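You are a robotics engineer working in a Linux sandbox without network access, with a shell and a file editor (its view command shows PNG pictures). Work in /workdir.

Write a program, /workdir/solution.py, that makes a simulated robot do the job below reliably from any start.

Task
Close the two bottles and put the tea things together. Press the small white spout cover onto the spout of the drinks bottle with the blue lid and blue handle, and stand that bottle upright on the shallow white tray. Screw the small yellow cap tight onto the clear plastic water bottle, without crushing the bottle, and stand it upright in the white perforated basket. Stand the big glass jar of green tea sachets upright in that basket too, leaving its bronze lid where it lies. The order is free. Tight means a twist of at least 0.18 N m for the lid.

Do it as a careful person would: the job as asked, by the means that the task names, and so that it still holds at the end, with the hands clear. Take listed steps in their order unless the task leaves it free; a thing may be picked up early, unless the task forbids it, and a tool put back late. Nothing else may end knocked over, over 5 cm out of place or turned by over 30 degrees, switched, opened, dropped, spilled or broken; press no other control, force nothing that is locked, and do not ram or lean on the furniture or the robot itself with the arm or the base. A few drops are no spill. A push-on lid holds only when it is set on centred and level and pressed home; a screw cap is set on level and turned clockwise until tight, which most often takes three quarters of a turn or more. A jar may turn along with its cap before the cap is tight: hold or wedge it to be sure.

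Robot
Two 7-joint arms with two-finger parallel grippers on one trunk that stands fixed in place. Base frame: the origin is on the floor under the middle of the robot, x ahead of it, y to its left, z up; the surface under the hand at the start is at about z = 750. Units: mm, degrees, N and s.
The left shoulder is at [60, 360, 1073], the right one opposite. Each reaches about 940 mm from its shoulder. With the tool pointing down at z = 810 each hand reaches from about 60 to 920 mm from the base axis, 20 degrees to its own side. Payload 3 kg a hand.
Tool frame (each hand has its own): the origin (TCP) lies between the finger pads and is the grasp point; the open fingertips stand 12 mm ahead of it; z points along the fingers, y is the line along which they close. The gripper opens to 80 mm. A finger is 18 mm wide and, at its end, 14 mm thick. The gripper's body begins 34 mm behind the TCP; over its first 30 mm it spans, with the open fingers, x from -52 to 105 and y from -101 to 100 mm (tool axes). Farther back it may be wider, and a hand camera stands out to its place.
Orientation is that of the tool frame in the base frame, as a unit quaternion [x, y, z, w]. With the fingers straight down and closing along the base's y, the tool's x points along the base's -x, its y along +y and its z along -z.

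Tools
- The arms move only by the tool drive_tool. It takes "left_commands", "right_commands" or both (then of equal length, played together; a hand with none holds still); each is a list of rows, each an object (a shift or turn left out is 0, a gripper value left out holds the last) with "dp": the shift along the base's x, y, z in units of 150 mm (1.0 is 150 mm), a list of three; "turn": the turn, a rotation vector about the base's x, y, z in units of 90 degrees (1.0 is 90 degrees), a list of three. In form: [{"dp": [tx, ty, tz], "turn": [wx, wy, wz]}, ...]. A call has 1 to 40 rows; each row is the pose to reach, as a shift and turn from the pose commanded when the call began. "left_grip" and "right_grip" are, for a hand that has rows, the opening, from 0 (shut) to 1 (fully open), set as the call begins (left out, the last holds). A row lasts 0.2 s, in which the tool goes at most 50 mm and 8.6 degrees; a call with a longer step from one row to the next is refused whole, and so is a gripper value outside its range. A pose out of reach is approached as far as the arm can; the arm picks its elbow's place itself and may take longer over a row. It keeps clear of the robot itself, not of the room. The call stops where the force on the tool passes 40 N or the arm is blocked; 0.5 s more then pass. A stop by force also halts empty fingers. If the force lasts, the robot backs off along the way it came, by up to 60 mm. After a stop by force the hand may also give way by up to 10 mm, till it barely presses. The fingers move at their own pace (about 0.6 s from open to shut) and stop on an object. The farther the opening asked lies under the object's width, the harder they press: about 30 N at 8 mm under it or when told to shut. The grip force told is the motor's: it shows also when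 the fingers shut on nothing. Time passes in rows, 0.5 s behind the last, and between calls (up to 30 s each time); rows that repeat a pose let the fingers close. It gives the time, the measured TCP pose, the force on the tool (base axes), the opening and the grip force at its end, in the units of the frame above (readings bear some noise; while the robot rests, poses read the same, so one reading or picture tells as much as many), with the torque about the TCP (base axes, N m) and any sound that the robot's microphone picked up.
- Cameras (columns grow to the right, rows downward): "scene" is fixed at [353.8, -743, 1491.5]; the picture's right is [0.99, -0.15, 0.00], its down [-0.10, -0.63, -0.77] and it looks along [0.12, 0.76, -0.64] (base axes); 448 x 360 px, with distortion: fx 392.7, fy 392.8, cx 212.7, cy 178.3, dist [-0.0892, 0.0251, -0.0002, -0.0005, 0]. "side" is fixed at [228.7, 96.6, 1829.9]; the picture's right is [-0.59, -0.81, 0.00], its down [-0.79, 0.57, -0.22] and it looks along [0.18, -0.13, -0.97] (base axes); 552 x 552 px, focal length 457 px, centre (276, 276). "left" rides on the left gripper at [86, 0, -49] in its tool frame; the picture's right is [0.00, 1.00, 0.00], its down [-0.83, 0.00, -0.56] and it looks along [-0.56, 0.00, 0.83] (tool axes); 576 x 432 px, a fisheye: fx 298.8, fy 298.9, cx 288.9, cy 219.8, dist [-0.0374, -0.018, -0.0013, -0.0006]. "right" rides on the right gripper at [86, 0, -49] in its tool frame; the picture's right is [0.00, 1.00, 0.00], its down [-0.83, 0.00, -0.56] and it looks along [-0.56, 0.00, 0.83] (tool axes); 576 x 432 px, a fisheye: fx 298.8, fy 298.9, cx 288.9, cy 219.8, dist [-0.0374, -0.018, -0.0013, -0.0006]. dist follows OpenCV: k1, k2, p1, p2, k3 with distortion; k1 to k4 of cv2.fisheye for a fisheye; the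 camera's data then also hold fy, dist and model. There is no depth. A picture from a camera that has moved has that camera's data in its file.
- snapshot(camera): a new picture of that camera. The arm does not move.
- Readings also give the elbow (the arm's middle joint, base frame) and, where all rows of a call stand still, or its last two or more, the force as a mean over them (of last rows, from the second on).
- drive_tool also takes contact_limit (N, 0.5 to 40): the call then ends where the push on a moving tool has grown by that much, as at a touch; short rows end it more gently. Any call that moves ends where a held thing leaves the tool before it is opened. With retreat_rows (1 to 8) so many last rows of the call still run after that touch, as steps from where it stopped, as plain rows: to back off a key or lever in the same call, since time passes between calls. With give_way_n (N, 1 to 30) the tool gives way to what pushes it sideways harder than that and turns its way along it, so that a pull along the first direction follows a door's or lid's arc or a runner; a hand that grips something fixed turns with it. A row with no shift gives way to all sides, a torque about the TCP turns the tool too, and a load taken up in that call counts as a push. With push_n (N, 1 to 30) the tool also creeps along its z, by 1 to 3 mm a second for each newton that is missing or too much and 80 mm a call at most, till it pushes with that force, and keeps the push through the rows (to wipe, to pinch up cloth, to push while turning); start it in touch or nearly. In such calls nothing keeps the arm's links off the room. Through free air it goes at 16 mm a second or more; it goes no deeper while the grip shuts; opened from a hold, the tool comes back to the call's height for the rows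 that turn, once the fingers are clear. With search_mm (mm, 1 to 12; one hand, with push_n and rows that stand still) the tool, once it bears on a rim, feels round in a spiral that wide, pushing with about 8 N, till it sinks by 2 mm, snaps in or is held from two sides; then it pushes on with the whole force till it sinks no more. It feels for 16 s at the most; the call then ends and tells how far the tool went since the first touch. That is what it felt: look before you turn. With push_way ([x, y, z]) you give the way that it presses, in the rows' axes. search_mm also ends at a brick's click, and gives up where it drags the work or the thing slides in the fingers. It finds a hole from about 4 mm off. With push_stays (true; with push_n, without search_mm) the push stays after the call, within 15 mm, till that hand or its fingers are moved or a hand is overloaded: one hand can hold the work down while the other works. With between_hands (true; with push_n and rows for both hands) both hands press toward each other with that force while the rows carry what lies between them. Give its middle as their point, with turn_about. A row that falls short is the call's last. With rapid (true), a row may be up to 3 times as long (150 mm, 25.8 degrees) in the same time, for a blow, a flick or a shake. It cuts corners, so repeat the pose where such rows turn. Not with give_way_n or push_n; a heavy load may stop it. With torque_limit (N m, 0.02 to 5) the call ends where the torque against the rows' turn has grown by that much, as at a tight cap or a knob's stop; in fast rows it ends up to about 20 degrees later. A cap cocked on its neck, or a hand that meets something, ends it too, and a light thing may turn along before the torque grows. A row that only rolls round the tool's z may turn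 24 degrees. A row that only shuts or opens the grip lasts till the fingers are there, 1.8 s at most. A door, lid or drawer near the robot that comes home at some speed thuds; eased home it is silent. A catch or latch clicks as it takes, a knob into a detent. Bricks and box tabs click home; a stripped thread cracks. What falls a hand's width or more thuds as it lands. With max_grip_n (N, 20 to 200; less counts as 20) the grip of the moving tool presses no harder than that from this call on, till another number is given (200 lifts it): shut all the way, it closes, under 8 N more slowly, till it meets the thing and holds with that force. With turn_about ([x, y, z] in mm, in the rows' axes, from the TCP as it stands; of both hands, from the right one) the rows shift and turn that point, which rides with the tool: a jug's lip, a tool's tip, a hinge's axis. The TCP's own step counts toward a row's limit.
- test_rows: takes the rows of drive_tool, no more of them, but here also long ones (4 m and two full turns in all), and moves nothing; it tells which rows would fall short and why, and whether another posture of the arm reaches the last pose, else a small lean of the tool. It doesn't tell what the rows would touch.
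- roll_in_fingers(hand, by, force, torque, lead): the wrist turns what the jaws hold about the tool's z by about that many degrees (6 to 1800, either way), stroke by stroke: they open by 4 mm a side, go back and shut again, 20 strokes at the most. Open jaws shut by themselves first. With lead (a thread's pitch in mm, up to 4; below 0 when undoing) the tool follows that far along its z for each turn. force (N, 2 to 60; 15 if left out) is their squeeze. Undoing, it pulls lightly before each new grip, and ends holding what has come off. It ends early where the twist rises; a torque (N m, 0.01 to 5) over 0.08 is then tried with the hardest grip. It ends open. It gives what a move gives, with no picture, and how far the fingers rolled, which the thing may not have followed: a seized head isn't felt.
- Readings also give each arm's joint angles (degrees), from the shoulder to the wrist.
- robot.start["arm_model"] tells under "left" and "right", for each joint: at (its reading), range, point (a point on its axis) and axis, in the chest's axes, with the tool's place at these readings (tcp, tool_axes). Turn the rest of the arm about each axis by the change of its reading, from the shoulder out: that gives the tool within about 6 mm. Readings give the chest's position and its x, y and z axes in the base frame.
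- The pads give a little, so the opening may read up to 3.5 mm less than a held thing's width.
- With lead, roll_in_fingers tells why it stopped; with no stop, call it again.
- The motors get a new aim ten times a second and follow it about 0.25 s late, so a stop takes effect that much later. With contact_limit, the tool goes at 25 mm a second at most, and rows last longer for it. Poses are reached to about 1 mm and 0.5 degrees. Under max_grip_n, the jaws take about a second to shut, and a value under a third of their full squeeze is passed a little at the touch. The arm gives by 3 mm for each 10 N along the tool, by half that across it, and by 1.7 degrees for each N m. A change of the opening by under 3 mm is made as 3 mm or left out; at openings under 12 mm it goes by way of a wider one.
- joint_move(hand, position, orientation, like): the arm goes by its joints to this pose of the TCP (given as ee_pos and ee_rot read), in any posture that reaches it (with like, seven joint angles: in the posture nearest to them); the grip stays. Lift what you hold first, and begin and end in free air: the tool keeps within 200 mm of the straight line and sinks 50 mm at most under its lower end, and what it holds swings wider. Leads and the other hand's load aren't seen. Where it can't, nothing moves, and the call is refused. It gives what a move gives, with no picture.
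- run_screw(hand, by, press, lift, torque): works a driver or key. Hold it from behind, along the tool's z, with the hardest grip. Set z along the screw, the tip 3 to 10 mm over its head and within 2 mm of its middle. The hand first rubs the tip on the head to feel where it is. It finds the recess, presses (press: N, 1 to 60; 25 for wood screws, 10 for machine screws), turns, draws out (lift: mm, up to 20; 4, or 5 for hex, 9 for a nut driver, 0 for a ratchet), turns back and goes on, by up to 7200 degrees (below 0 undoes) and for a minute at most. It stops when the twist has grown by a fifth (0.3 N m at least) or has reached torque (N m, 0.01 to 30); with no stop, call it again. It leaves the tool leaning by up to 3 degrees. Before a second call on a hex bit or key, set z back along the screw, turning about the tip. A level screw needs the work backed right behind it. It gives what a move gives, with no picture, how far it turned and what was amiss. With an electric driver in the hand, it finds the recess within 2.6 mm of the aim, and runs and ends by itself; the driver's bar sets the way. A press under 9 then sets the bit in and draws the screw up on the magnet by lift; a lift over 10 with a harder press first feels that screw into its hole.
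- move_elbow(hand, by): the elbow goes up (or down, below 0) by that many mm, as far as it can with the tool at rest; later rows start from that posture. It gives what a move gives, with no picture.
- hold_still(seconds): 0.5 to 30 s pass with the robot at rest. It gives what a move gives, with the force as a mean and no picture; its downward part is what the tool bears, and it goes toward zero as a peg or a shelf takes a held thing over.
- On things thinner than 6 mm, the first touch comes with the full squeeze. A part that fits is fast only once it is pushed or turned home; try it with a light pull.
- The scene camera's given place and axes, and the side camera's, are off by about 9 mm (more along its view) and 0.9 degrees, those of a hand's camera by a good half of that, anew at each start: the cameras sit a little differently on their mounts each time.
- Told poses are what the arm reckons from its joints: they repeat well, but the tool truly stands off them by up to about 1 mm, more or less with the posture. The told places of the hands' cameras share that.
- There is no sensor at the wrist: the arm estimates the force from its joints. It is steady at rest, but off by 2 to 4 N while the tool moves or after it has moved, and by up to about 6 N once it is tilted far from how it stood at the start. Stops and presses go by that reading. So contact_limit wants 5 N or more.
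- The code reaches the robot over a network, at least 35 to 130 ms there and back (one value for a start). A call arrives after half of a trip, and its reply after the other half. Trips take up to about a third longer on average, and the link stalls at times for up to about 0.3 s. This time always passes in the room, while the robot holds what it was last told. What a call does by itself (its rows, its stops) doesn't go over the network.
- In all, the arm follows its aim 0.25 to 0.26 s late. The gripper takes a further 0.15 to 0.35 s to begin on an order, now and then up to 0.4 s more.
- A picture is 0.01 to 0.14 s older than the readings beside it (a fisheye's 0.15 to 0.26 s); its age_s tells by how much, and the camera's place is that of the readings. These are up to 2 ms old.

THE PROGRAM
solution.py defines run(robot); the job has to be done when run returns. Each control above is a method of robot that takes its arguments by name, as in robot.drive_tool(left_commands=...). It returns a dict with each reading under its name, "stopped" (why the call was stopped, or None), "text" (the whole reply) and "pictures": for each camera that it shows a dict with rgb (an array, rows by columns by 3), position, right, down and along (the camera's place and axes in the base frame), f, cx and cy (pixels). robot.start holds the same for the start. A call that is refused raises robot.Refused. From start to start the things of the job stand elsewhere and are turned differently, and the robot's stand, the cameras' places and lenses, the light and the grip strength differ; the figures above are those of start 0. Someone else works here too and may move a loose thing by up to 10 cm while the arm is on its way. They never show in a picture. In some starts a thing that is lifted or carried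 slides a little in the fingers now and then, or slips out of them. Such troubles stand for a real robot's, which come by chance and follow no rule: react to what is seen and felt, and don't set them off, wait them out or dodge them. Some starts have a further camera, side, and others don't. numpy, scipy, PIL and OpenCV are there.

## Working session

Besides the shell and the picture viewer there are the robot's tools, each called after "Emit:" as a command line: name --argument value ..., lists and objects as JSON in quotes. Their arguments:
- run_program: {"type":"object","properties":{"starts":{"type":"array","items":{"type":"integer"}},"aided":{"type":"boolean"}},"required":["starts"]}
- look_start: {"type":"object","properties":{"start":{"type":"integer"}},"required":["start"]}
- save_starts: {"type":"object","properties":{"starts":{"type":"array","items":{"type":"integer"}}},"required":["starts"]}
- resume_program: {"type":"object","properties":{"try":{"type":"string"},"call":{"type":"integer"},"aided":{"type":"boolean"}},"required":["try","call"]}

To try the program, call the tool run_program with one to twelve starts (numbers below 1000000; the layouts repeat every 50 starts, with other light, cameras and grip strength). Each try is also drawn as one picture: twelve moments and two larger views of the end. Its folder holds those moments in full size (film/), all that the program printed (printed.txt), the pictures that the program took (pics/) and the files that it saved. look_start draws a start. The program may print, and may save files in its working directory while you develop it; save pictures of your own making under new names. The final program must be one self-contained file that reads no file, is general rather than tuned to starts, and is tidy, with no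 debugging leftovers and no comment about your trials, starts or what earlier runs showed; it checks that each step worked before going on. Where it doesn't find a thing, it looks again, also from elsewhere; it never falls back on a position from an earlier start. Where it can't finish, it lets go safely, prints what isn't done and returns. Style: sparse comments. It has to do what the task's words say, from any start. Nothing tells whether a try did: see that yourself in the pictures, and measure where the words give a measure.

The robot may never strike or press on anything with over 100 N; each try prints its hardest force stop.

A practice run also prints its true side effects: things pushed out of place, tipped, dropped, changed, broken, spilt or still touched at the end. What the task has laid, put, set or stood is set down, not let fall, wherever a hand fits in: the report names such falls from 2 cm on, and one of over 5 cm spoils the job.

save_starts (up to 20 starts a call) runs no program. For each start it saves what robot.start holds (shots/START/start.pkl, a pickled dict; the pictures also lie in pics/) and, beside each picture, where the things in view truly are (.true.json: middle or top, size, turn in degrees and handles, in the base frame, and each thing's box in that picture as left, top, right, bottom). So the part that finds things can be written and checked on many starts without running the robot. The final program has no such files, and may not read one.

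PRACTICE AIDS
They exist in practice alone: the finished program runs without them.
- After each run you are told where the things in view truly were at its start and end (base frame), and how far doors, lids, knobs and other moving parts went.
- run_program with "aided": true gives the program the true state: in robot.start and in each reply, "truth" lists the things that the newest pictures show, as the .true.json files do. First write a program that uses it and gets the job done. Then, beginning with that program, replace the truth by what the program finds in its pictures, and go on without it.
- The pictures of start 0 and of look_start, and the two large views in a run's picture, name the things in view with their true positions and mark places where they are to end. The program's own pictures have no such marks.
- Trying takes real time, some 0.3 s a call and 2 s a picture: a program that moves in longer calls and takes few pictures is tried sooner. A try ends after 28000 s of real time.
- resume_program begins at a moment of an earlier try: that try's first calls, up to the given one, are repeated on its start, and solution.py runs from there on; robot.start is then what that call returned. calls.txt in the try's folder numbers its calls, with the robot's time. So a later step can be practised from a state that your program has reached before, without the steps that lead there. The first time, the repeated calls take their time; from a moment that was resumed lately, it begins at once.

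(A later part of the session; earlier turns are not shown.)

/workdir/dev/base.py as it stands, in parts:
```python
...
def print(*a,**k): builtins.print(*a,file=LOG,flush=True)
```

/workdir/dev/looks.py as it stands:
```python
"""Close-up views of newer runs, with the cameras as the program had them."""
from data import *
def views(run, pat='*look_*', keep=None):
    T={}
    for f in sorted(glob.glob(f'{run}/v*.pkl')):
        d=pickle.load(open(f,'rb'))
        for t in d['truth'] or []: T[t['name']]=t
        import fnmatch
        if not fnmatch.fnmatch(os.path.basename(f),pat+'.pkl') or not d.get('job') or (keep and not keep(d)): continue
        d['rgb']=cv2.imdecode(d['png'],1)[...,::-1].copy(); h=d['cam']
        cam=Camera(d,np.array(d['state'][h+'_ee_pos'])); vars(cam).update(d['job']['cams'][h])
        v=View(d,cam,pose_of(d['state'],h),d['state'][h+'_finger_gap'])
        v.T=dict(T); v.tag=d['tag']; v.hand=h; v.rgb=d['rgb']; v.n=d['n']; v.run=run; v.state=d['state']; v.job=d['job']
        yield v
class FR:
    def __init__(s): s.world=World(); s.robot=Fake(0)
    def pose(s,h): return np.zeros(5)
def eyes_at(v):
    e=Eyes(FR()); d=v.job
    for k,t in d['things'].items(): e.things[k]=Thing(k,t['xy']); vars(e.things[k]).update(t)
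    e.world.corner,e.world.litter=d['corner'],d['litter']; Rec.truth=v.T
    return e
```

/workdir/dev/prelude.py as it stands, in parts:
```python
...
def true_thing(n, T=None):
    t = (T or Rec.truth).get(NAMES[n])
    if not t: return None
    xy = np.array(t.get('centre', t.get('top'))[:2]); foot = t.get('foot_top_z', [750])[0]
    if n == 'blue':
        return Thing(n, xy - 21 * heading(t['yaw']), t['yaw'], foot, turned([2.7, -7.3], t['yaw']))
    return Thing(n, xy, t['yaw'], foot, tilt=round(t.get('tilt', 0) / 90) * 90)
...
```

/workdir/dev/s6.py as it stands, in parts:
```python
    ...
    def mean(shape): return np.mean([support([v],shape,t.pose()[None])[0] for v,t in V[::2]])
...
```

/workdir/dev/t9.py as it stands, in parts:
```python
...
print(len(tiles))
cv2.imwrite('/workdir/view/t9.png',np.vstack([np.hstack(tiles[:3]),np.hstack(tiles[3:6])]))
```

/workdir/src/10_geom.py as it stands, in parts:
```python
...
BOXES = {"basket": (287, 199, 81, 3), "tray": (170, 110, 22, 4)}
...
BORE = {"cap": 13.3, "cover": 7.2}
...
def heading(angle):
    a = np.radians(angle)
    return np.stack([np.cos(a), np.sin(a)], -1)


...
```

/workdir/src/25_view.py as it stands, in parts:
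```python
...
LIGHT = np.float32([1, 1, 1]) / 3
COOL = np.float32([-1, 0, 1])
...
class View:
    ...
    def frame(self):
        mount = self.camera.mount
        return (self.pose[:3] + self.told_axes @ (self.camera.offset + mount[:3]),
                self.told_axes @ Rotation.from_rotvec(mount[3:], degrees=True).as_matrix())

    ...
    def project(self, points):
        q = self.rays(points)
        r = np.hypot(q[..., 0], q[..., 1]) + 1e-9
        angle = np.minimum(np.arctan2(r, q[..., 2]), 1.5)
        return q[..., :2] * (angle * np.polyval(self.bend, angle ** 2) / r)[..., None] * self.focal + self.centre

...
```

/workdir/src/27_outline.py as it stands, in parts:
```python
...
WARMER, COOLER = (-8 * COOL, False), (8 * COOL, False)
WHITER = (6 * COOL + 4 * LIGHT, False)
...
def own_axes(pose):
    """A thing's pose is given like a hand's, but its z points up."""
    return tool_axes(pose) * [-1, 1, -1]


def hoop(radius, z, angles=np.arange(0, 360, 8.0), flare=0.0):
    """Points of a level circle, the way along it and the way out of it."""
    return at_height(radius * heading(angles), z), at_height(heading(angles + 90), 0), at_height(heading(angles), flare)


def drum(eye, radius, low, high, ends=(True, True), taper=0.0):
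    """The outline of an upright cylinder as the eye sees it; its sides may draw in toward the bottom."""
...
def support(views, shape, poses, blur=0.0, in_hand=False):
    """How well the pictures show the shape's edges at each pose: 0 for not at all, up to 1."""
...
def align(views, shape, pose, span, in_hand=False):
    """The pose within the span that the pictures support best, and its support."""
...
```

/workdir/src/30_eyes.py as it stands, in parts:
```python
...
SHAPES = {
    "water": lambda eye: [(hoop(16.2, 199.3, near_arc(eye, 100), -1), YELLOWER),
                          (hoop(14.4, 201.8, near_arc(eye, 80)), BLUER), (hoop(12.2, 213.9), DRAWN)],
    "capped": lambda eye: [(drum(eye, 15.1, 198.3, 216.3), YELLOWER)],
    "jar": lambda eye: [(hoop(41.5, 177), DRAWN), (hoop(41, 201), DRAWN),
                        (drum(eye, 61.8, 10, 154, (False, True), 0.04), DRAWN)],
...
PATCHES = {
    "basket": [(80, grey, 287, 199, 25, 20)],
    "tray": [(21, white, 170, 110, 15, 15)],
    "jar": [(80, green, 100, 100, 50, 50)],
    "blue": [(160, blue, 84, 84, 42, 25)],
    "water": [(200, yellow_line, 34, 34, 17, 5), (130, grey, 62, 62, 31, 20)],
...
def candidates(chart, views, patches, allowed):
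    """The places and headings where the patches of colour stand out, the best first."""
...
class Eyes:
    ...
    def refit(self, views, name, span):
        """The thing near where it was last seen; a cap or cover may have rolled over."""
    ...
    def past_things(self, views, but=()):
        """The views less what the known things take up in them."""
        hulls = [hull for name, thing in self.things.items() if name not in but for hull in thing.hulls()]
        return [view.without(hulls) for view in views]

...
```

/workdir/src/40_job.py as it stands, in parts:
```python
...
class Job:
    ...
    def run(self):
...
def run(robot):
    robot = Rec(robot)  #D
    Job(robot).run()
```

```bash
cd /workdir && grep -E "SHIFTED|MOVED|STOP|SETBACK|STEP|transfer|confirm|set down|see (basket|jar)" runs/034_start168/log.txt | grep -v "STOP the twist" | cut -c1-230; echo; grep -B8 -A3 "wasn't gripped" runs/034_start171/log.txt | cut -c1-200
```

```text
[30|58]   see basket [ 354.3 -304.7]   score 1.74 [1.7] [0.3 0.3] -0.2
[30|58]   see jar [703.8 -39.1]   score 1.97 [2.] [-1.2 -0.1] 
[30|58] STEP screw the cap tight onto the water bottle
[30|58] SHIFTED ['water'] [-43.1   1.5]
[30|58] transfer water right [30. 20.  0.] [30. 20.  0.] [824.9 -65.2] [ 500.5 -155. ]
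[32|92] SETBACK the water isn't where it was thing = self.eyes.look(hand, name)
[49|128]   see basket [ 354.6 -305. ]   score 2.12 [2.1] [0.6 0. ] -0.6
[49|128]   see jar [704.1 -39.3]   score 2.56 [2.6] [-0.9 -0.3] 
[49|128] STEP screw the cap tight onto the water bottle
[49|128] transfer water right [30. 30.  0.] [30. 30.  0.] [867.  -65.2] [ 500.5 -105. ]
[57|160] set down water True [-0.2 -0.1  0.7  0.3  0.1] 26.2
[113|297]   see basket [ 353.9 -304.7]   score 2.01 [2.] [-0.1  0.3] -0.6
[113|297]   see jar [703.4 -38.6]   score 2.7 [2.7] [-1.6  0.4] 
[113|297] STEP stand the jar in the basket
[113|297] SHIFTED ['basket'] [ 35.8 -39.5]
[113|297] transfer jar left [-30.   0.   1.] [-30.   0.   1.] [703.4 -38.6] [ 381.6 -299.9]
[115|305]   see jar [706.6 -38.9]   score 1.78 [1.6 0.1] 
[122|322]   confirm basket 0.04 0.15 43.0 [ 5.2  3.9  0.  -1.2  0. ]
[126|339] set down jar True [0.3 0.8 2.1 0.  0.2] 3.6
[128|342] SETBACK the basket isn't where it was ~~~~~~~~~~~~~~~~~^^^^^^^^^^^
[148|388]   see basket [ 354.7 -305.7]   score 1.7 [-0.2  1.7] [ 0.7 -0.7] -0.4
[148|388]   see jar [707.  -37.6]   score 2.61 [2.6] [-1.  -0.6] 
[148|388] STEP stand the jar in the basket
[148|388] transfer jar left [-30.   0.  -1.] [-30.   0.  -1.] [707.  -37.6] [ 346.4 -261.5]
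[150|396]   see jar [707.2 -38.5]   score 1.68 [-0.8 -1.5] 
[156|412]   confirm basket 0.51 0.5 56.0 [-0.8  0.   0.   0.1  0. ]
[158|419] set down jar True [-0.2 -0.3  1.9 -0.  -0.2] 3.8
[177|457]   see basket [ 354.7 -304.8]   score 2.15 [2.2] [0.7 0.2] -0.4
[177|457]   see jar [ 347.6 -261.9]   score 2.15 [2.2] [0.6 0.1] 
[177|457] STEP stand the water bottle in the basket
[177|457] SHIFTED ['basket', 'jar'] [ 39.6 -63.2]
[177|457] transfer water right [45.  0.  0.] [45.  0.  0.] [ 502.7 -109.8] [ 407.  -435.8]
[183|477] MOVED water bottle [503.0, -111.0, 856.0] -> [352.0, -425.0, 988.0] yaw -3.0 -7.0 tilt 13 L [259.7, 529.7, 1149.9] R [335.2, -440.8, 1092.5]
[183|477] MOVED big glass jar [347.0, -262.0, 853.0] -> [390.0, -500.0, 853.0] yaw -89.0 -61.0 tilt 0 L [259.7, 529.7, 1149.9] R [335.2, -440.8, 1092.5]
[183|477] MOVED lid [503.0, -111.0, 960.0] -> [335.0, -441.0, 1089.0] yaw -2.0 -6.0 tilt 13 L [259.7, 529.7, 1149.9] R [335.2, -440.8, 1092.5]
[183|477] MOVED white plastic basket [354.0, -305.0, 790.0] -> [404.0, -426.0, 790.0] yaw -79.0 -81.0 tilt 0 L [259.7, 529.7, 1149.9] R [335.2, -440.8, 1092.5]
[184|479] MOVED big glass jar [390.0, -500.0, 853.0] -> [399.0, -506.0, 853.0] yaw -61.0 -70.0 tilt 0 L [259.8, 529.8, 1149.9] R [407.1, -435.9, 1092.3]
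[185|479]   confirm basket 0.24 0.43 53.0 [ 1.6  4.4  0.  -1.7  0. ]
[189|494] MOVED water bottle [519.0, -98.0, 908.0] -> [516.0, -102.0, 859.0] yaw -5.0 -4.0 tilt 9 L [259.8, 529.7, 1149.9] R [502.6, -110.7, 964.5]
[189|494] MOVED lid [502.0, -110.0, 1010.0] -> [502.0, -111.0, 961.0] yaw -4.0 -3.0 tilt 9 L [259.8, 529.7, 1149.9] R [502.6, -110.7, 964.5]
[189|494] set down water True [ 0.7 -0.8  1.5  0.   0. ] 30.8
[190|496] MOVED water bottle [516.0, -102.0, 859.0] -> [532.0, -93.0, 857.0] yaw -4.0 -3.0 tilt 0 L [259.8, 529.7, 1149.9] R [502.6, -110.6, 964.5]
[190|496] MOVED lid [502.0, -111.0, 961.0] -> [533.0, -93.0, 960.0] yaw -3.0 -2.0 tilt 0 L [259.8, 529.7, 1149.9] R [502.6, -110.6, 964.5]
[191|497] SETBACK the basket isn't where it was ~~~~~~~~~~~~~~~~~^^^^^^^^^^^
[214|550]   see basket [ 399.  -369.8]   score 0.51 [ 0.5 -0.3  0.1  0.  -0.  -0.1 -0.1] [-8.  62.2] -0.6
[214|550]   see jar [ 399.7 -505.5]   score 1.85 [0.5 1.4 0.9 1.1 0.9 1.9] [0.7 0.5] 
[224|577]   see basket [ 407.9 -432.6]   score 1.76 [0.8 1.8] [ 0.9 -0.6] -0.4
[224|577] STEP stand the water bottle in the basket
[224|577] transfer water right [ 30. -10.   0.] [ 30. -10.   0.] [531.7 -92.3] [ 397.6 -364.4]
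[231|593]   confirm basket 0.57 0.57 55.0 [-0.4 -0.7  0.  -0.1  0. ]
[233|600] set down water True [ 0.  -0.6  0.3  0.1  0. ] 30.8
[255|648]   see basket [ 407.5 -432.7]   score 2.17 [2.2] [ 0.5 -0.7] -0.6
[255|648]   see jar [ 394.2 -512.2]   score 1.86 [1.9] [-4.8 -6.2] 
[255|648] STEP stand the drinks bottle on the tray
[255|648] SHIFTED ['tray'] [29.3 22.3]
[255|648] transfer blue right [30.  0.  0.] [30.  0.  0.] [ 650.7 -184.7] [387.  167.7]
[262|668]   confirm tray 0.01 0.18 33.0 [-5.5  1.   0.  -1.2  0. ]
[264|680] set down blue True [ 0.3 -0.4  0.3  0.  -0.1] 10.9
[266|683] SETBACK the tray isn't where it was ~~~~~~~~~~~~~~~~~^^^^^^^^^^^
[286|731]   see basket [ 407.4 -432.7]   score 2.15 [2.1] [ 0.4 -0.7] -0.5
[286|731]   see jar [ 392.8 -529.2]   score 2.03 [2.] [ -6.2 -23.2] 
[286|731] STEP stand the drinks bottle on the tray
[286|731] transfer blue right [60.  0.  0.] [60.  0.  0.] [ 649.7 -185.4] [357.2 145.6]
[293|750]   confirm tray 0.52 0.52 24.0 [-0.6 -0.6  0.   0.6  0. ]
[294|754] set down blue True [ 0.   0.4  0.2 -0.3  0. ] 11.1
[313|791]   see basket [ 407.5 -432.4]   score 2.06 [2.1] [ 0.5 -0.4] -0.7
[313|791]   see jar [ 391.3 -530.7]   score 1.79 [1.8] [ -7.7 -24.7] 
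[313|791] STEP press the cover onto the spout
[313|791] SHIFTED ['cover'] [  6.2 -32.8]
[315|798] SETBACK the cover isn't where it was thing = self.eyes.look(hand, name)
[338|852]   see basket [ 407.4 -432.3]   score 2.14 [2.1] [ 0.4 -0.3] -0.7
[338|852]   see jar [ 392.4 -529.3]   score 2.02 [2.] [ -6.6 -23.3] 
[338|852] STEP press the cover onto the spout
[384|931]   see basket [ 407.1 -431.6]   score 2.14 [2.1] [0.1 0.4] -0.7
[384|931]   see jar [ 391.8 -530.2]   score 2.0 [2.] [ -7.2 -24.2] 
[384|931] STEP stand the jar in the basket
[384|931] transfer jar right [30.  0. -1.] [30.  0. -1.] [ 391.8 -530.2] [ 413.6 -476.1]
[386|935]   see jar [ 374. -527.]   score 1.04 [-25. -21.] 
[390|940] SETBACK the jar wasn't gripped grasp = self.take(hand, name, way)
[407|977]   see basket [ 407.7 -432.5]   score 2.07 [2.1] [ 0.7 -0.5] -0.5
[407|977]   see jar [ 458.3 -506.6]   score 1.71 [1.5 1.3 0.9 1.  0.9 1.6 1.7] [59.3 -0.6] 

[62|152]   see cap [680.5 149.2]   score 2.36 [1.1 2.4] [ 0.5 -0.8] 
[62|152]   see cover [640.5  39.5]   score 2.16 [2.2] [ 0.5 -0.5] 
[62|152] STEP screw the cap tight onto the water bottle
[62|152] station [546.3 267.6] right 100.0 -135
[64|161]    hollow -0.05
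[64|161]   see cap [680.5 149.4]   score 2.19 [ 0.5 -0.6] 
[66|162]    hollow 0.01
[66|162]   see cap [680.7 150.2]   score 2.09 [0.7 0.2] 
[69|168] SETBACK the cap wasn't gripped grasp = self.take(hand, name, way)
[79|191] unwind [  1.8  -1.6  22.6 111.4   0.7  70.3  23.8] 1.37
[90|217] unwind [-23.4  -2.6  47.3 111.9   2.2  69.8  22.4] 1.67
[92|222]   see basket [ 467.8 -230.2]   score 1.89 [1.9] [ 0.8 -1.2] 0.3
```

View /workdir/runs/034_start168/film.png

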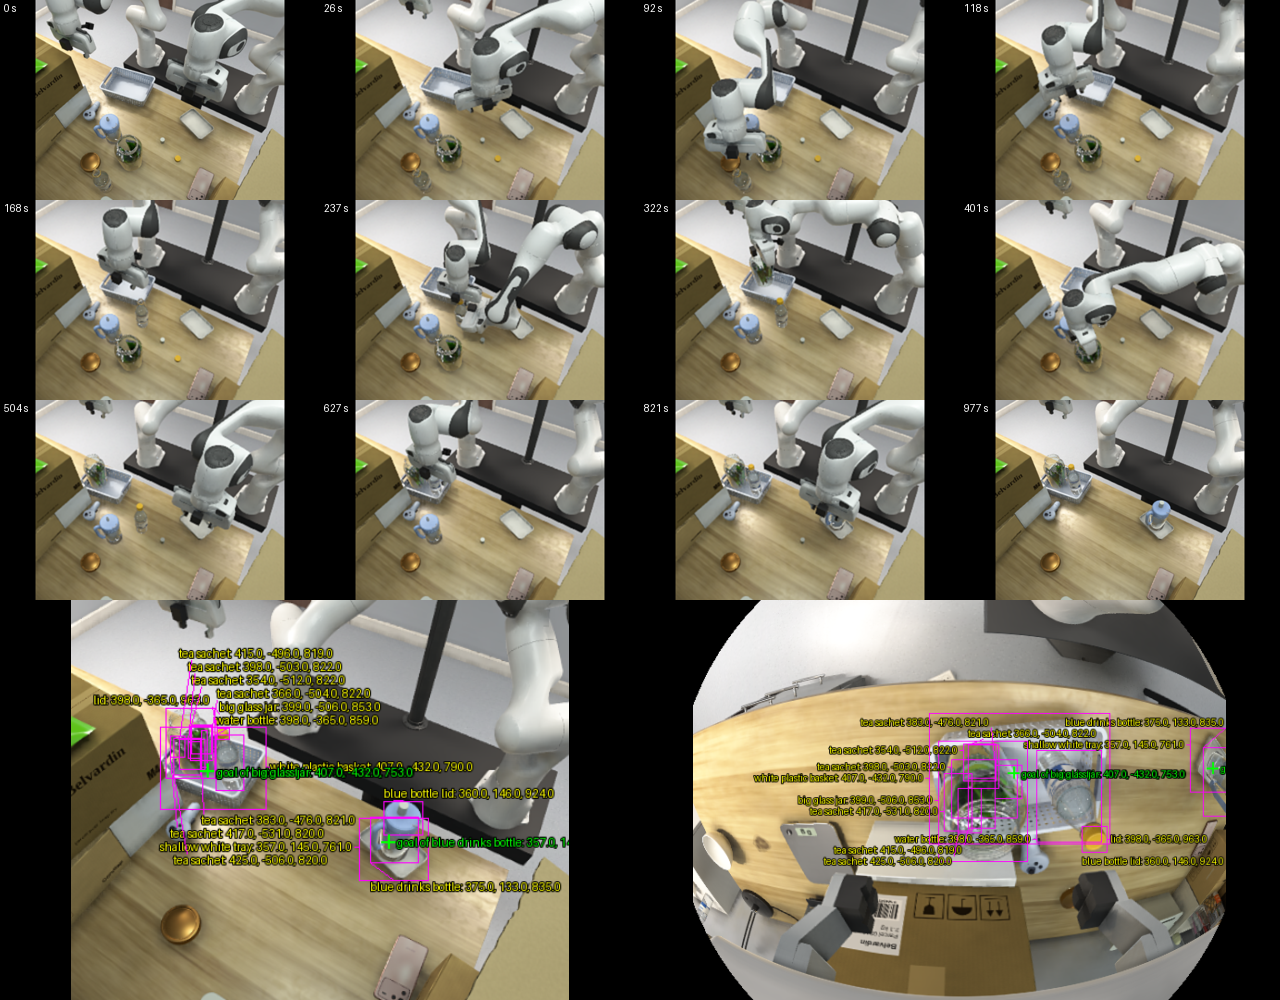

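```bash
cd /workdir && cat > dev/t11.py <<'E'
from looks import *
import re,off,multiprocessing as mp
off.note=lambda *a: None
N=('jar','water','blue')
def one(run):
    L=open(run+'/log.txt').read(); out=[]
    ends=sorted({int(m[1]) for m in re.finditer(r'\[(\d+)\|\d+\]\s+see tray',L)})[1:]
    V=list(views(run,'*survey'))
    for n in ends:
        vs=[v for v in V if v.n<=n][-6:]
        cams={}
        for v in vs: v.camera=cams.setdefault(v.hand,v.camera)
        e=eyes_at(vs[-1])
        for name in (*N,*BOXES):
            u=true_thing(name,vs[-1].T)
            if u is not None and name in e.things: e.things[name].xy=u.xy+np.random.default_rng(n).uniform(-3,3,2)
        for name in N:
            u=true_thing(name,vs[-1].T)
            if u is None or name not in e.things: continue
            r=[]
            for w in (vs,e.past_things(vs,[name,*BOXES,*BORE])):
                t,s=e.refit(w,name,8); r+= [s,np.linalg.norm(t.xy-u.xy)]
            out.append((name,run.split('/')[-1],n,*r))
    return out
if __name__=='__main__':
    runs=sorted(glob.glob('/workdir/runs/03[234]_start*'))
    with mp.Pool(2) as p: R=sum(p.map(one,runs),[])
    for name in N:
        S=[r for r in R if r[0]==name]; A=np.array([r[3:] for r in S])
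        np.set_printoptions(precision=2)
        print(name,len(A)); print(' min',A.min(0)); print(' p5',np.percentile(A,5,axis=0)); print(' mean',A.mean(0)); print(' p95',np.percentile(A,95,axis=0)); print(' max',A.max(0))
        for r in sorted(S,key=lambda r:-max(r[4],r[6]))[:8]: print('   ',r[1:3],np.array(r[3:]))
        for r in sorted(S,key=lambda r:min(r[3],r[5]))[:5]: print('  s',r[1:3],np.array(r[3:]))
E
time python3 dev/t11.py | grep -v "^   water/\|^   blue/"
```

```text
jar 209
 min [1.46 0.24 1.53 0.11]
 p5 [1.75 0.46 1.8  0.47]
 mean [2.25 2.02 2.34 1.81]
 p95 [2.66 4.84 2.83 3.46]
 max [3.07 9.7  3.24 9.77]
    ('034_start168', 407) [1.59 9.7  1.81 9.77]
    ('034_start168', 286) [1.53 9.63 1.78 1.1 ]
    ('034_start168', 338) [1.5  9.35 1.79 1.3 ]
    ('034_start168', 384) [1.46 8.24 1.75 2.85]
    ('034_start168', 255) [1.55 8.03 1.8  1.23]
    ('033_start157', 168) [1.76 7.54 1.78 7.54]
    ('034_start168', 313) [1.49 6.6  1.83 6.6 ]
    ('034_start168', 214) [1.76 6.42 1.76 6.42]
  s ('034_start168', 384) [1.46 8.24 1.75 2.85]
  s ('034_start168', 313) [1.49 6.6  1.83 6.6 ]
  s ('034_start168', 338) [1.5  9.35 1.79 1.3 ]
  s ('034_start168', 286) [1.53 9.63 1.78 1.1 ]
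  s ('033_start156', 212) [1.53 2.15 1.53 2.15]
water 209
 min [0.   0.04 0.   0.16]
 p5 [2.35 0.37 2.35 0.37]
 mean [2.96 1.46 2.96 1.45]
 p95 [3.52 2.99 3.52 2.99]
 max [ 4.29 15.99  4.29 15.99]
    ('033_start156', 359) [ 0.   15.99  0.   15.99]
    ('033_start156', 292) [ 0.   14.39  0.   14.39]
    ('033_start156', 247) [ 0.   14.14  0.   14.14]
    ('033_start157', 247) [2.35 9.79 2.35 9.79]
    ('033_start157', 168) [2.42 9.17 2.42 9.17]
    ('033_start157', 197) [2.31 6.66 2.31 6.66]
    ('033_start164', 165) [2.9  4.24 2.9  4.24]
    ('033_start164', 247) [2.93 3.94 2.93 3.94]
  s ('033_start156', 247) [ 0.   14.14  0.   14.14]
  s ('033_start156', 292) [ 0.   14.39  0.   14.39]
  s ('033_start156', 359) [ 0.   15.99  0.   15.99]
  s ('034_start172', 49) [2.09 0.19 2.09 0.19]
  s ('032_start128', 167) [2.1  1.49 2.1  1.49]
blue 209
 min [0.57 0.05 0.57 0.05]
 p5 [1.11 0.3  1.11 0.32]
 mean [1.93 1.35 1.93 1.36]
 p95 [2.43 2.66 2.42 2.66]
 max [2.57 5.37 2.56 5.37]
    ('033_start155', 184) [1.42 5.37 1.42 5.37]
    ('034_start171', 383) [0.92 4.94 0.92 4.94]
    ('034_start171', 251) [0.99 4.72 0.99 4.72]
    ('032_start116', 232) [1.25 4.68 1.25 4.68]
    ('033_start155', 229) [1.51 3.73 1.51 3.73]
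    ('034_start170', 182) [1.89 3.19 1.89 3.19]
    ('033_start164', 98) [2.23 3.   2.23 3.  ]
    ('033_start153', 243) [1.44 2.89 1.44 2.89]
  s ('034_start172', 237) [0.57 0.39 0.57 0.39]
  s ('034_start172', 300) [0.72 0.21 0.72 0.21]
  s ('034_start172', 380) [0.73 0.72 0.73 0.72]
  s ('034_start172', 428) [0.74 0.5  0.74 0.5 ]
  s ('034_start171', 189) [0.79 2.56 0.79 2.56]
real	0m42.529s
user	1m20.529s
sys	0m1.762s
```

```bash
cd /workdir && grep -E "STEP|see blue" runs/034_start172/log.txt runs/034_start171/log.txt | cut -c1-170
```

```text
runs/034_start172/log.txt:[30|59]   see blue [ 665.3 -237.5]   score 1.89 [1.9] [0.8 0.7] 0.0
runs/034_start172/log.txt:[30|59] STEP screw the cap tight onto the water bottle
runs/034_start172/log.txt:[49|125]   see blue [ 664.9 -237.6]   score 2.25 [2.3] [0.4 0.6] 0.0
runs/034_start172/log.txt:[49|125] STEP screw the cap tight onto the water bottle
runs/034_start172/log.txt:[111|290]   see blue [ 665.1 -237.2]   score 2.2 [2.2] [0.6 1. ] 0.0
runs/034_start172/log.txt:[111|290] STEP stand the jar in the basket
runs/034_start172/log.txt:[143|363]   see blue [ 665.3 -237.5]   score 2.28 [2.3] [0.8 0.7] 0.0
runs/034_start172/log.txt:[143|363] STEP stand the jar in the basket
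runs/034_start172/log.txt:[175|432]   see blue [ 664.8 -237.4]   score 2.23 [2.2] [0.3 0.8] 0.0
runs/034_start172/log.txt:[175|432] STEP stand the water bottle in the basket
runs/034_start172/log.txt:[206|504]   see blue [ 665.  -237.1]   score 2.3 [2.3] [0.5 1. ] 0.0
runs/034_start172/log.txt:[206|504] STEP stand the drinks bottle on the tray
runs/034_start172/log.txt:[208|512]   see blue [ 663.8 -237.6]   score 2.31 [-1.5  1. ] 0.0
runs/034_start172/log.txt:[237|584]   see blue [417.1 279.6]   score 0.68 [ 0.7  0.5 -0.2 -0.  -0.3 -0.1 -0.3  0.1  0.5  0.2] [-0.3  0.2] -0.2
runs/034_start172/log.txt:[247|613]   see blue [417.1 280. ]   score 1.0 [ 1.   0.9 -0.  -0.  -0.1 -0.4 -0.2  0.  -0.   0.5] [-0.3  0.5] -0.2
runs/034_start172/log.txt:[265|656]   see blue [416.5 280.3]   score 1.12 [ 1.1  0.9  0.5 -0.2 -0.1 -0.2  0.2  0.4 -0.1  0.5] [-0.9  0.9] -0.2
runs/034_start172/log.txt:[265|656] STEP press the cover onto the spout
runs/034_start172/log.txt:[276|682]   see blue [428.8 262.3]   score 0.05 [-1.5  1. ] 119.1
runs/034_start172/log.txt:[300|745]   see blue [416.7 280.1]   score 0.77 [-0.2  0.8 -0.2  0.  -0.2 -0.2  0.   0.3  0.5  0.1] [0.2 0.2] 0.0
runs/034_start172/log.txt:[313|782]   see blue [417.2 280.2]   score 0.95 [-0.3  0.9  0.2 -0.  -0.1 -0.3 -0.1 -0.  -0.   0.5] [0.7 0.4] 0.0
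runs/034_start172/log.txt:[331|828]   see blue [416.8 280.1]   score 1.01 [-0.3  1.  -0.2  0.2 -0.1 -0.2 -0.3  0.4  0.5  0.5] [0.3 0.3] 0.0
runs/034_start172/log.txt:[331|828] STEP press the cover onto the spout
runs/034_start172/log.txt:[341|854]   see blue [416.6 281.2]   score 2.46 [-1.3  1.1] 0.0
runs/034_start172/log.txt:[343|855]   see blue [416.1 280.4]   score 1.99 [-1.8  1.4] 0.0
runs/034_start172/log.txt:[350|865]   see blue [415.3 280.7] closed  score 1.7 [-1.7  1.5] -1.0
runs/034_start172/log.txt:[360|882]   see blue [415.8 281.7] closed  score 1.82 [-0.5  1.3] -1.0
runs/034_start172/log.txt:[380|924]   see blue [416.  279.9] closed  score 0.87 [ 0.9  0.7 -0.2  0.  -0.2 -0.1 -0.2  0.2  0.1  0. ] [-0.3 -0.6] -1.0
runs/034_start172/log.txt:[392|964]   see blue [415.9 280.6] closed  score 1.13 [ 1.1  1.  -0.1  0.  -0.  -0.3  0.1  0.  -0.1  0.5] [-0.4  0.2] -1.0
runs/034_start172/log.txt:[392|964] STEP stand the jar in the basket
runs/034_start172/log.txt:[428|1053]   see blue [415.6 280.1] closed  score 0.89 [ 0.9  0.7  0.  -0.2 -0.  -0.2 -0.3  0.2  0.1 -0. ] [-0.7 -0.3] -1.0
runs/034_start172/log.txt:[438|1081]   see blue [416.  280.5] closed  score 1.17 [ 1.2  1.  -0.   0.4 -0.2  0.1 -0.1  0.  -0.   0.6] [-0.3  0.1] -1.0
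runs/034_start171/log.txt:[30|60]   see blue [ 702.4 -228.1]   score 1.88 [1.9] [1.  1.1] -2.0
runs/034_start171/log.txt:[30|60] STEP screw the cap tight onto the water bottle
runs/034_start171/log.txt:[62|152]   see blue [ 702.2 -227.8]   score 2.34 [2.3] [0.9 1.4] -2.0
runs/034_start171/log.txt:[62|152] STEP screw the cap tight onto the water bottle
runs/034_start171/log.txt:[92|222]   see blue [ 702.9 -227.9]   score 2.32 [2.3] [1.6 1.3] -2.0
runs/034_start171/log.txt:[92|222] STEP stand the jar in the basket
runs/034_start171/log.txt:[127|308]   see blue [ 702.9 -227.9]   score 2.36 [2.4] [1.6 1.3] -2.0
runs/034_start171/log.txt:[127|308] STEP stand the jar in the basket
runs/034_start171/log.txt:[158|380]   see blue [ 702.3 -227.4]   score 2.37 [2.4] [0.9 1.7] -2.0
runs/034_start171/log.txt:[158|380] STEP stand the drinks bottle on the tray
runs/034_start171/log.txt:[160|387]   see blue [ 701.5 -227.1]   score 2.66 [-0.2  2.8] -2.0
runs/034_start171/log.txt:[189|448]   see blue [445.5  67.7]   score 0.96 [ 1.   0.8  0.8 -0.2  0.1 -0.3 -0.3  0.7  0.6  0.4] [ 0.8 -0.3] -2.0
runs/034_start171/log.txt:[202|485]   see blue [445.4  67.8]   score 1.4 [ 1.4  1.1  0.2  0.4 -0.2  0.6 -0.2  0.5  0.8  0.5] [ 0.7 -0.3] -2.0
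runs/034_start171/log.txt:[202|485] STEP press the cover onto the spout
runs/034_start171/log.txt:[213|508]   see blue [444.9  68. ]   score 2.51 [-0.1 -0.2] -2.0
runs/034_start171/log.txt:[215|509]   see blue [444.8  68.1]   score 2.09 [-0.3  0.3] -2.0
runs/034_start171/log.txt:[223|520]   see blue [444.1  68.4] closed  score 1.53 [-2.6  2.1] -3.0
runs/034_start171/log.txt:[231|532]   see blue [445.  68.] closed  score 1.74 [ 1.6 -0.3] -3.0
runs/034_start171/log.txt:[251|577]   see blue [446.7  67.7] closed  score 1.2 [ 1.2  1.   1.   1.  -0.2 -0.3 -0.   0.6  0.6  0.9] [ 3.3 -0.6] -3.0
runs/034_start171/log.txt:[251|577] STEP screw the cap tight onto the water bottle
runs/034_start171/log.txt:[314|742]   see blue [445.7  67.7] closed  score 1.18 [ 1.2  1.   1.  -0.2 -0.3  1.  -0.3  0.6  0.6  0.9] [ 2.3 -0.6] -3.0
runs/034_start171/log.txt:[314|742] STEP stand the water bottle in the basket
runs/034_start171/log.txt:[348|845]   see blue [445.6  68.1] closed  score 1.09 [ 1.1  0.9  0.9 -0.2  0.9 -0.3 -0.3  0.5  0.6  0.3] [ 2.2 -0.2] -3.0
runs/034_start171/log.txt:[348|845] STEP stand the water bottle in the basket
runs/034_start171/log.txt:[383|956]   see blue [448.2  68.3] closed  score 1.11 [ 1.1  0.9  0.9  0.9 -0.2 -0.1 -0.3  1.1  0.6  0.4] [ 4.8 -0. ] -3.0
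```

```bash
cd /workdir && cat > dev/t12.py <<'E'
from looks import *
tiles=[]
for run,a,b in (('034_start172',276,331),('034_start171',231,251)):
  for v in views('/workdir/runs/'+run,'*survey',keep=lambda d: a<d['n']<=b):
    u=true_thing('blue',v.T); im=v.rgb[...,::-1].copy(); pose=u.pose()
    c=v.project(pose[:3]+(0,0,150)).astype(int)
    if not (20<c[0]<556 and 20<c[1]<412): continue
    im=cv2.copyMakeBorder(im,70,70,70,70,0)[c[1]:c[1]+140,c[0]:c[0]+140]; im=cv2.resize(im,(280,280),interpolation=cv2.INTER_CUBIC)
    eye=(v.frame()[0]-pose[:3])@own_axes(pose)
    pts=pose[:3]+SHAPES['blue'](eye)[0][0][0]@own_axes(pose).T
    for p in v.project(pts): cv2.circle(im,tuple(int(x) for x in (p-c+70)*2),1,(0,0,255),-1)
    cv2.putText(im,f'{run[-3:]} {v.n} {v.hand} {support([v],SHAPES["blue"],pose[None])[0]:.2f}',(3,15),0,0.5,(0,255,255),1); tiles.append(im)
print(len(tiles)); tiles+=[0*tiles[0]]*(-len(tiles)%6)
cv2.imwrite('/workdir/view/t9.png',np.vstack([np.hstack(tiles[k:k+6]) for k in range(0,len(tiles),6)]))
E
python3 dev/t12.py
```

```text
15
```

View /workdir/view/t9.png

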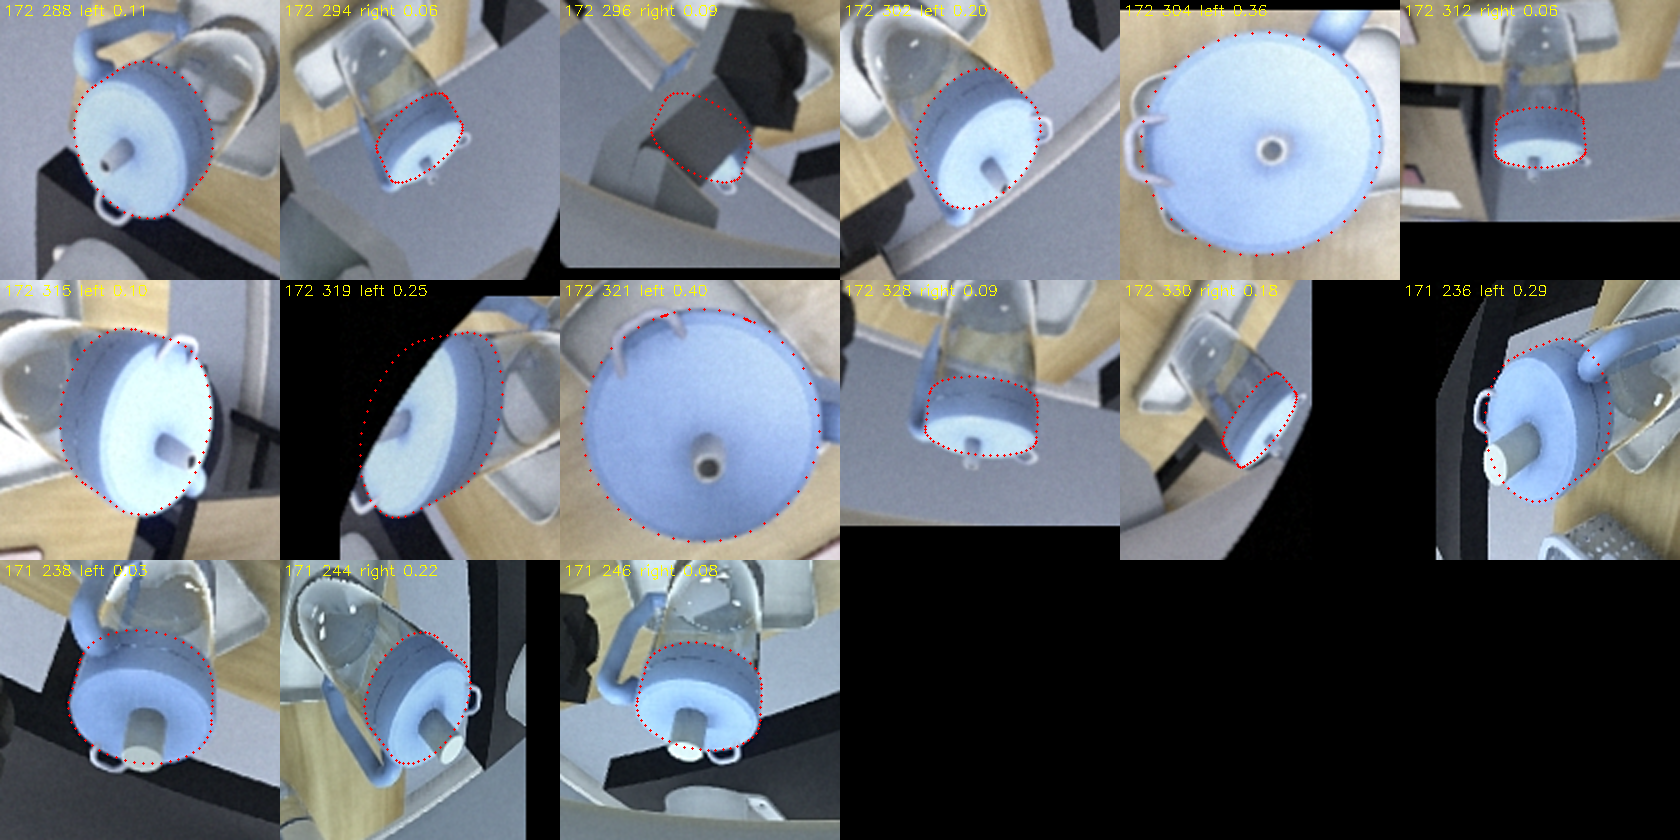

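```bash
cd /workdir && cat > dev/t13.py <<'E'
from looks import *
import re,off,multiprocessing as mp
off.note=lambda *a: None
B=np.float32([0,0,1])
VAR={'old':SHAPES['blue'],
 'mix2':lambda eye:[(drum(eye,43.5,132,165.7),(8*COOL+2*LIGHT,False))],
 'hoopB':lambda eye:[(drum(eye,43.5,132,165.7),COOLER),(hoop(43,165.7),(6*B,False))],
 'hoopW':lambda eye:[(drum(eye,43.5,132,165.7),COOLER),(hoop(43,165.7),WHITER)],
 'hoop42':lambda eye:[(drum(eye,43.5,132,165.7),COOLER),(hoop(42,166.5),WHITER)],
 'far':lambda eye:[(drum(eye,43.5,132,165.7,(True,False)),COOLER),(hoop(43.5,165.7),WHITER)],
}
def one(run):
    L=open(run+'/log.txt').read(); out=[]
    ends=sorted({int(m[1]) for m in re.finditer(r'\[(\d+)\|\d+\]\s+see tray',L)})[1:]
    V=list(views(run,'*survey'))
    for n in ends[-4:]+ends[:1]:
        vs=[v for v in V if v.n<=n][-6:]
        cams={}
        for v in vs: v.camera=cams.setdefault(v.hand,v.camera)
        e=eyes_at(vs[-1]); u=true_thing('blue',vs[-1].T)
        tab=np.unpackbits(vs[-1].job['table'])[:e.chart.xy.shape[0]*e.chart.xy.shape[1]].reshape(e.chart.xy.shape[:2])>0
        C=[p for p in islice(candidates(e.chart,vs,PATCHES['blue'],tab),7) if np.linalg.norm(p[:2]-u.xy)>30][:5]
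        r=[]
        for k,sh in VAR.items():
            f,s=align(vs,sh,u.pose()+(2,-2,0,0,0),(10,10,0,0,0))
            r.append((s,np.linalg.norm(f[:2]-u.xy),max(align(vs,sh,p,(12,12,0,0,0))[1] for p in C)))
        out.append(('far',run.split('/')[-1],n,r))
    for v in views(run,'*look_blue'):
        u=true_thing('blue',v.T); r=[]
        for k,sh in VAR.items():
            f,s=align([v],sh,u.pose()+(2,-2,0,0,0),(14,14,0,0,0))
            r.append((s,np.linalg.norm(f[:2]-u.xy),max(align([v],sh,u.pose()+np.r_[45*heading(a),0,0,0],(14,14,0,0,0))[1] for a in (0,120,240))))
        out.append(('near',run.split('/')[-1],v.n,r))
    return out
if __name__=='__main__':
    runs=sorted(glob.glob('/workdir/runs/03[234]_start*'))
    with mp.Pool(2) as p: R=sum(p.map(one,runs),[])
    pickle.dump(R,open('/workdir/dev/t13.pkl','wb'))
    np.set_printoptions(precision=2)
    for kind in ('far','near'):
        A=np.array([r[3] for r in R if r[0]==kind]); print(kind,len(A))
        for i,k in enumerate(VAR):
            a=A[:,i]; print(f'  {k:8s} true low',np.sort(a[:,0])[:4],'mean %.2f'%a[:,0].mean(),'| err mean %.2f'%a[:,1].mean(),np.sort(a[:,1])[-3:],'| false',np.sort(a[:,2])[-4:])
E
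time python3 dev/t13.py
```

```text
multiprocessing.pool.RemoteTraceback: 
"""
Traceback (most recent call last):
  File "/workdir/dev/t13.py", line 26, in one
    r.append((s,np.linalg.norm(f[:2]-u.xy),max(align(vs,sh,p,(12,12,0,0,0))[1] for p in C)))
                                           ~~~^^^^^^^^^^^^^^^^^^^^^^^^^^^^^^^^^^^^^^^^^^^^
  File "/workdir/dev/t13.py", line 26, in <genexpr>
    r.append((s,np.linalg.norm(f[:2]-u.xy),max(align(vs,sh,p,(12,12,0,0,0))[1] for p in C)))
                                               ~~~~~^^^^^^^^^^^^^^^^^^^^^^^
  File "all", line 774, in align
  File "all", line 750, in support
  File "all", line 666, in sample
cv2.error: OpenCV(4.12.0) /io/opencv/modules/imgproc/src/imgwarp.cpp:1703: error: (-215:Assertion failed) !_map1.empty() in function 'remap'

"""

The above exception was the direct cause of the following exception:

Traceback (most recent call last):
  File "/workdir/dev/t13.py", line 37, in <module>
    with mp.Pool(2) as p: R=sum(p.map(one,runs),[])
                                ~~~~~^^^^^^^^^^
cv2.error: OpenCV(4.12.0) /io/opencv/modules/imgproc/src/imgwarp.cpp:1703: error: (-215:Assertion failed) !_map1.empty() in function 'remap'


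real	0m12.010s
user	0m22.977s
sys	0m0.606s
```

```bash
cd /workdir && sed -i "/^ 'far':/d" dev/t13.py && time python3 dev/t13.py
```

```text
far 160
  old      true low [0.16 0.16 0.16 0.19] mean 0.42 | err mean 1.40 [4.58 4.67 5.27] | false [0.26 0.27 0.28 0.28]
  mix2     true low [0.28 0.29 0.29 0.29] mean 0.46 | err mean 1.23 [3.16 4.26 4.84] | false [0.28 0.28 0.29 0.3 ]
  hoopB    true low [0.28 0.28 0.28 0.28] mean 0.44 | err mean 1.26 [3.09 4.36 5.03] | false [0.23 0.24 0.25 0.25]
  hoopW    true low [0.24 0.24 0.24 0.24] mean 0.43 | err mean 1.25 [3.05 4.12 4.54] | false [0.24 0.25 0.25 0.26]
  hoop42   true low [0.21 0.23 0.23 0.23] mean 0.41 | err mean 1.34 [3.01 3.77 3.85] | false [0.24 0.24 0.25 0.25]
near 171
  old      true low [0.33 0.34 0.35 0.35] mean 0.46 | err mean 1.22 [2.64 2.91 3.49] | false [0.12 0.13 0.13 0.13]
  mix2     true low [0.36 0.37 0.37 0.38] mean 0.47 | err mean 1.25 [2.76 2.91 3.49] | false [0.1  0.11 0.12 0.13]
  hoopB    true low [0.27 0.29 0.29 0.3 ] mean 0.42 | err mean 1.23 [2.76 3.22 3.86] | false [0.06 0.07 0.07 0.08]
  hoopW    true low [0.32 0.33 0.34 0.35] mean 0.45 | err mean 1.22 [2.76 3.22 3.37] | false [0.08 0.09 0.09 0.09]
  hoop42   true low [0.28 0.29 0.29 0.3 ] mean 0.40 | err mean 1.29 [2.89 2.94 4.07] | false [0.07 0.07 0.07 0.08]
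real	1m59.715s
user	3m50.853s
sys	0m3.836s
```

```bash
cd /workdir && python3 - <<'E'
import re
s=open('dev/t13.py').read()
a=s.index("VAR={"); b=s.index("def one")
s=s[:a]+'''VAR={'old':SHAPES['blue'],
 'mix2':lambda eye:[(drum(eye,43.5,132,165.7),(8*COOL+2*LIGHT,False))],
 'hoopB':lambda eye:[(drum(eye,43.5,132,165.7),COOLER),(hoop(43,165.7),(6*B,False))],
 'both':lambda eye:[(drum(eye,43.5,132,165.7),(8*COOL+2*LIGHT,False)),(hoop(43,165.7),WHITER)],
 'bothB':lambda eye:[(drum(eye,43.5,132,165.7),(8*COOL+2*LIGHT,False)),(hoop(43,165.7),(6*B,False))],
 'white':lambda eye:[(drum(eye,43.5,132,165.7),WHITER),(hoop(43,165.7),WHITER)],
}
'''+s[b:]
s=s.replace("max(align(vs,sh,p,(12,12,0,0,0))[1] for p in C)))","*max((a[1],np.linalg.norm(a[0][:2]-u.xy),*a[0][:2]) for a in [align(vs,sh,p,(12,12,0,0,0)) for p in C])))")
s=s.replace("for a in (0,120,240))))","for a in (0,120,240)),0,0,0))")
s=s.replace("np.sort(a[:,2])[-4:])","np.sort(a[:,2])[-4:],'margin',np.sort(a[:,0]-a[:,2])[:3])")
s+='''
    F=[r for r in R if r[0]=='far']
    for r in sorted(F,key=lambda r:-r[3][3][2])[:8]: print(r[1:3],np.array(r[3][3]))
'''
open('dev/t13.py','w').write(s)
E
time python3 dev/t13.py
```

```text
far 160
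  old      true low [0.16 0.16 0.16 0.19] mean 0.42 | err mean 1.40 [4.58 4.67 5.27] | false [0.26 0.27 0.28 0.28] margin [0.15 0.16 0.16]
  mix2     true low [0.28 0.29 0.29 0.29] mean 0.46 | err mean 1.23 [3.16 4.26 4.84] | false [0.28 0.28 0.29 0.3 ] margin [0.2  0.22 0.22]
  hoopB    true low [0.28 0.28 0.28 0.28] mean 0.44 | err mean 1.26 [3.09 4.36 5.03] | false [0.23 0.24 0.25 0.25] margin [0.2  0.22 0.22]
  both     true low [0.3  0.31 0.31 0.32] mean 0.45 | err mean 1.26 [3.17 4.47 4.84] | false [0.25 0.25 0.26 0.27] margin [0.2  0.21 0.22]
  bothB    true low [0.32 0.33 0.33 0.33] mean 0.46 | err mean 1.30 [3.35 4.47 4.92] | false [0.24 0.25 0.25 0.26] margin [0.21 0.22 0.23]
  white    true low [0.26 0.26 0.26 0.27] mean 0.42 | err mean 1.38 [3.49 4.47 4.84] | false [0.24 0.24 0.25 0.27] margin [0.18 0.19 0.19]
near 171
  old      true low [0.33 0.34 0.35 0.35] mean 0.46 | err mean 1.22 [2.64 2.91 3.49] | false [0.12 0.13 0.13 0.13] margin [0.24 0.28 0.29]
  mix2     true low [0.36 0.37 0.37 0.38] mean 0.47 | err mean 1.25 [2.76 2.91 3.49] | false [0.1  0.11 0.12 0.13] margin [0.26 0.31 0.32]
  hoopB    true low [0.27 0.29 0.29 0.3 ] mean 0.42 | err mean 1.23 [2.76 3.22 3.86] | false [0.06 0.07 0.07 0.08] margin [0.25 0.27 0.27]
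  both     true low [0.34 0.34 0.34 0.35] mean 0.45 | err mean 1.25 [2.76 3.22 3.37] | false [0.07 0.08 0.09 0.09] margin [0.29 0.3  0.3 ]
  bothB    true low [0.28 0.28 0.29 0.29] mean 0.42 | err mean 1.26 [2.76 3.22 3.41] | false [0.07 0.07 0.07 0.08] margin [0.25 0.26 0.26]
  white    true low [0.28 0.29 0.29 0.29] mean 0.41 | err mean 1.28 [2.84 3.22 3.35] | false [0.07 0.07 0.07 0.08] margin [0.24 0.25 0.25]
('033_start156', 292) [  0.5    0.87   0.27   6.01 564.75 255.25]
('032_start125', 130) [   0.49    1.19    0.26    9.27  762.75 -195.25]
('032_start125', 93) [   0.5     1.23    0.25    9.27  762.75 -195.25]
('032_start125', 158) [   0.5     1.07    0.25    9.27  762.75 -195.25]
('033_start154', 89) [   0.48    1.78    0.24    8.42  748.5  -280.25]
('032_start127', 183) [  0.45   0.97   0.21  12.35 432.69 252.75]
('033_start154', 156) [   0.5     1.28    0.21    9.33  750.25 -280.25]
('033_start159', 262) [  0.41   0.51   0.2    5.72 502.25  47.25]
real	2m18.848s
user	4m28.645s
sys	0m3.119s
```

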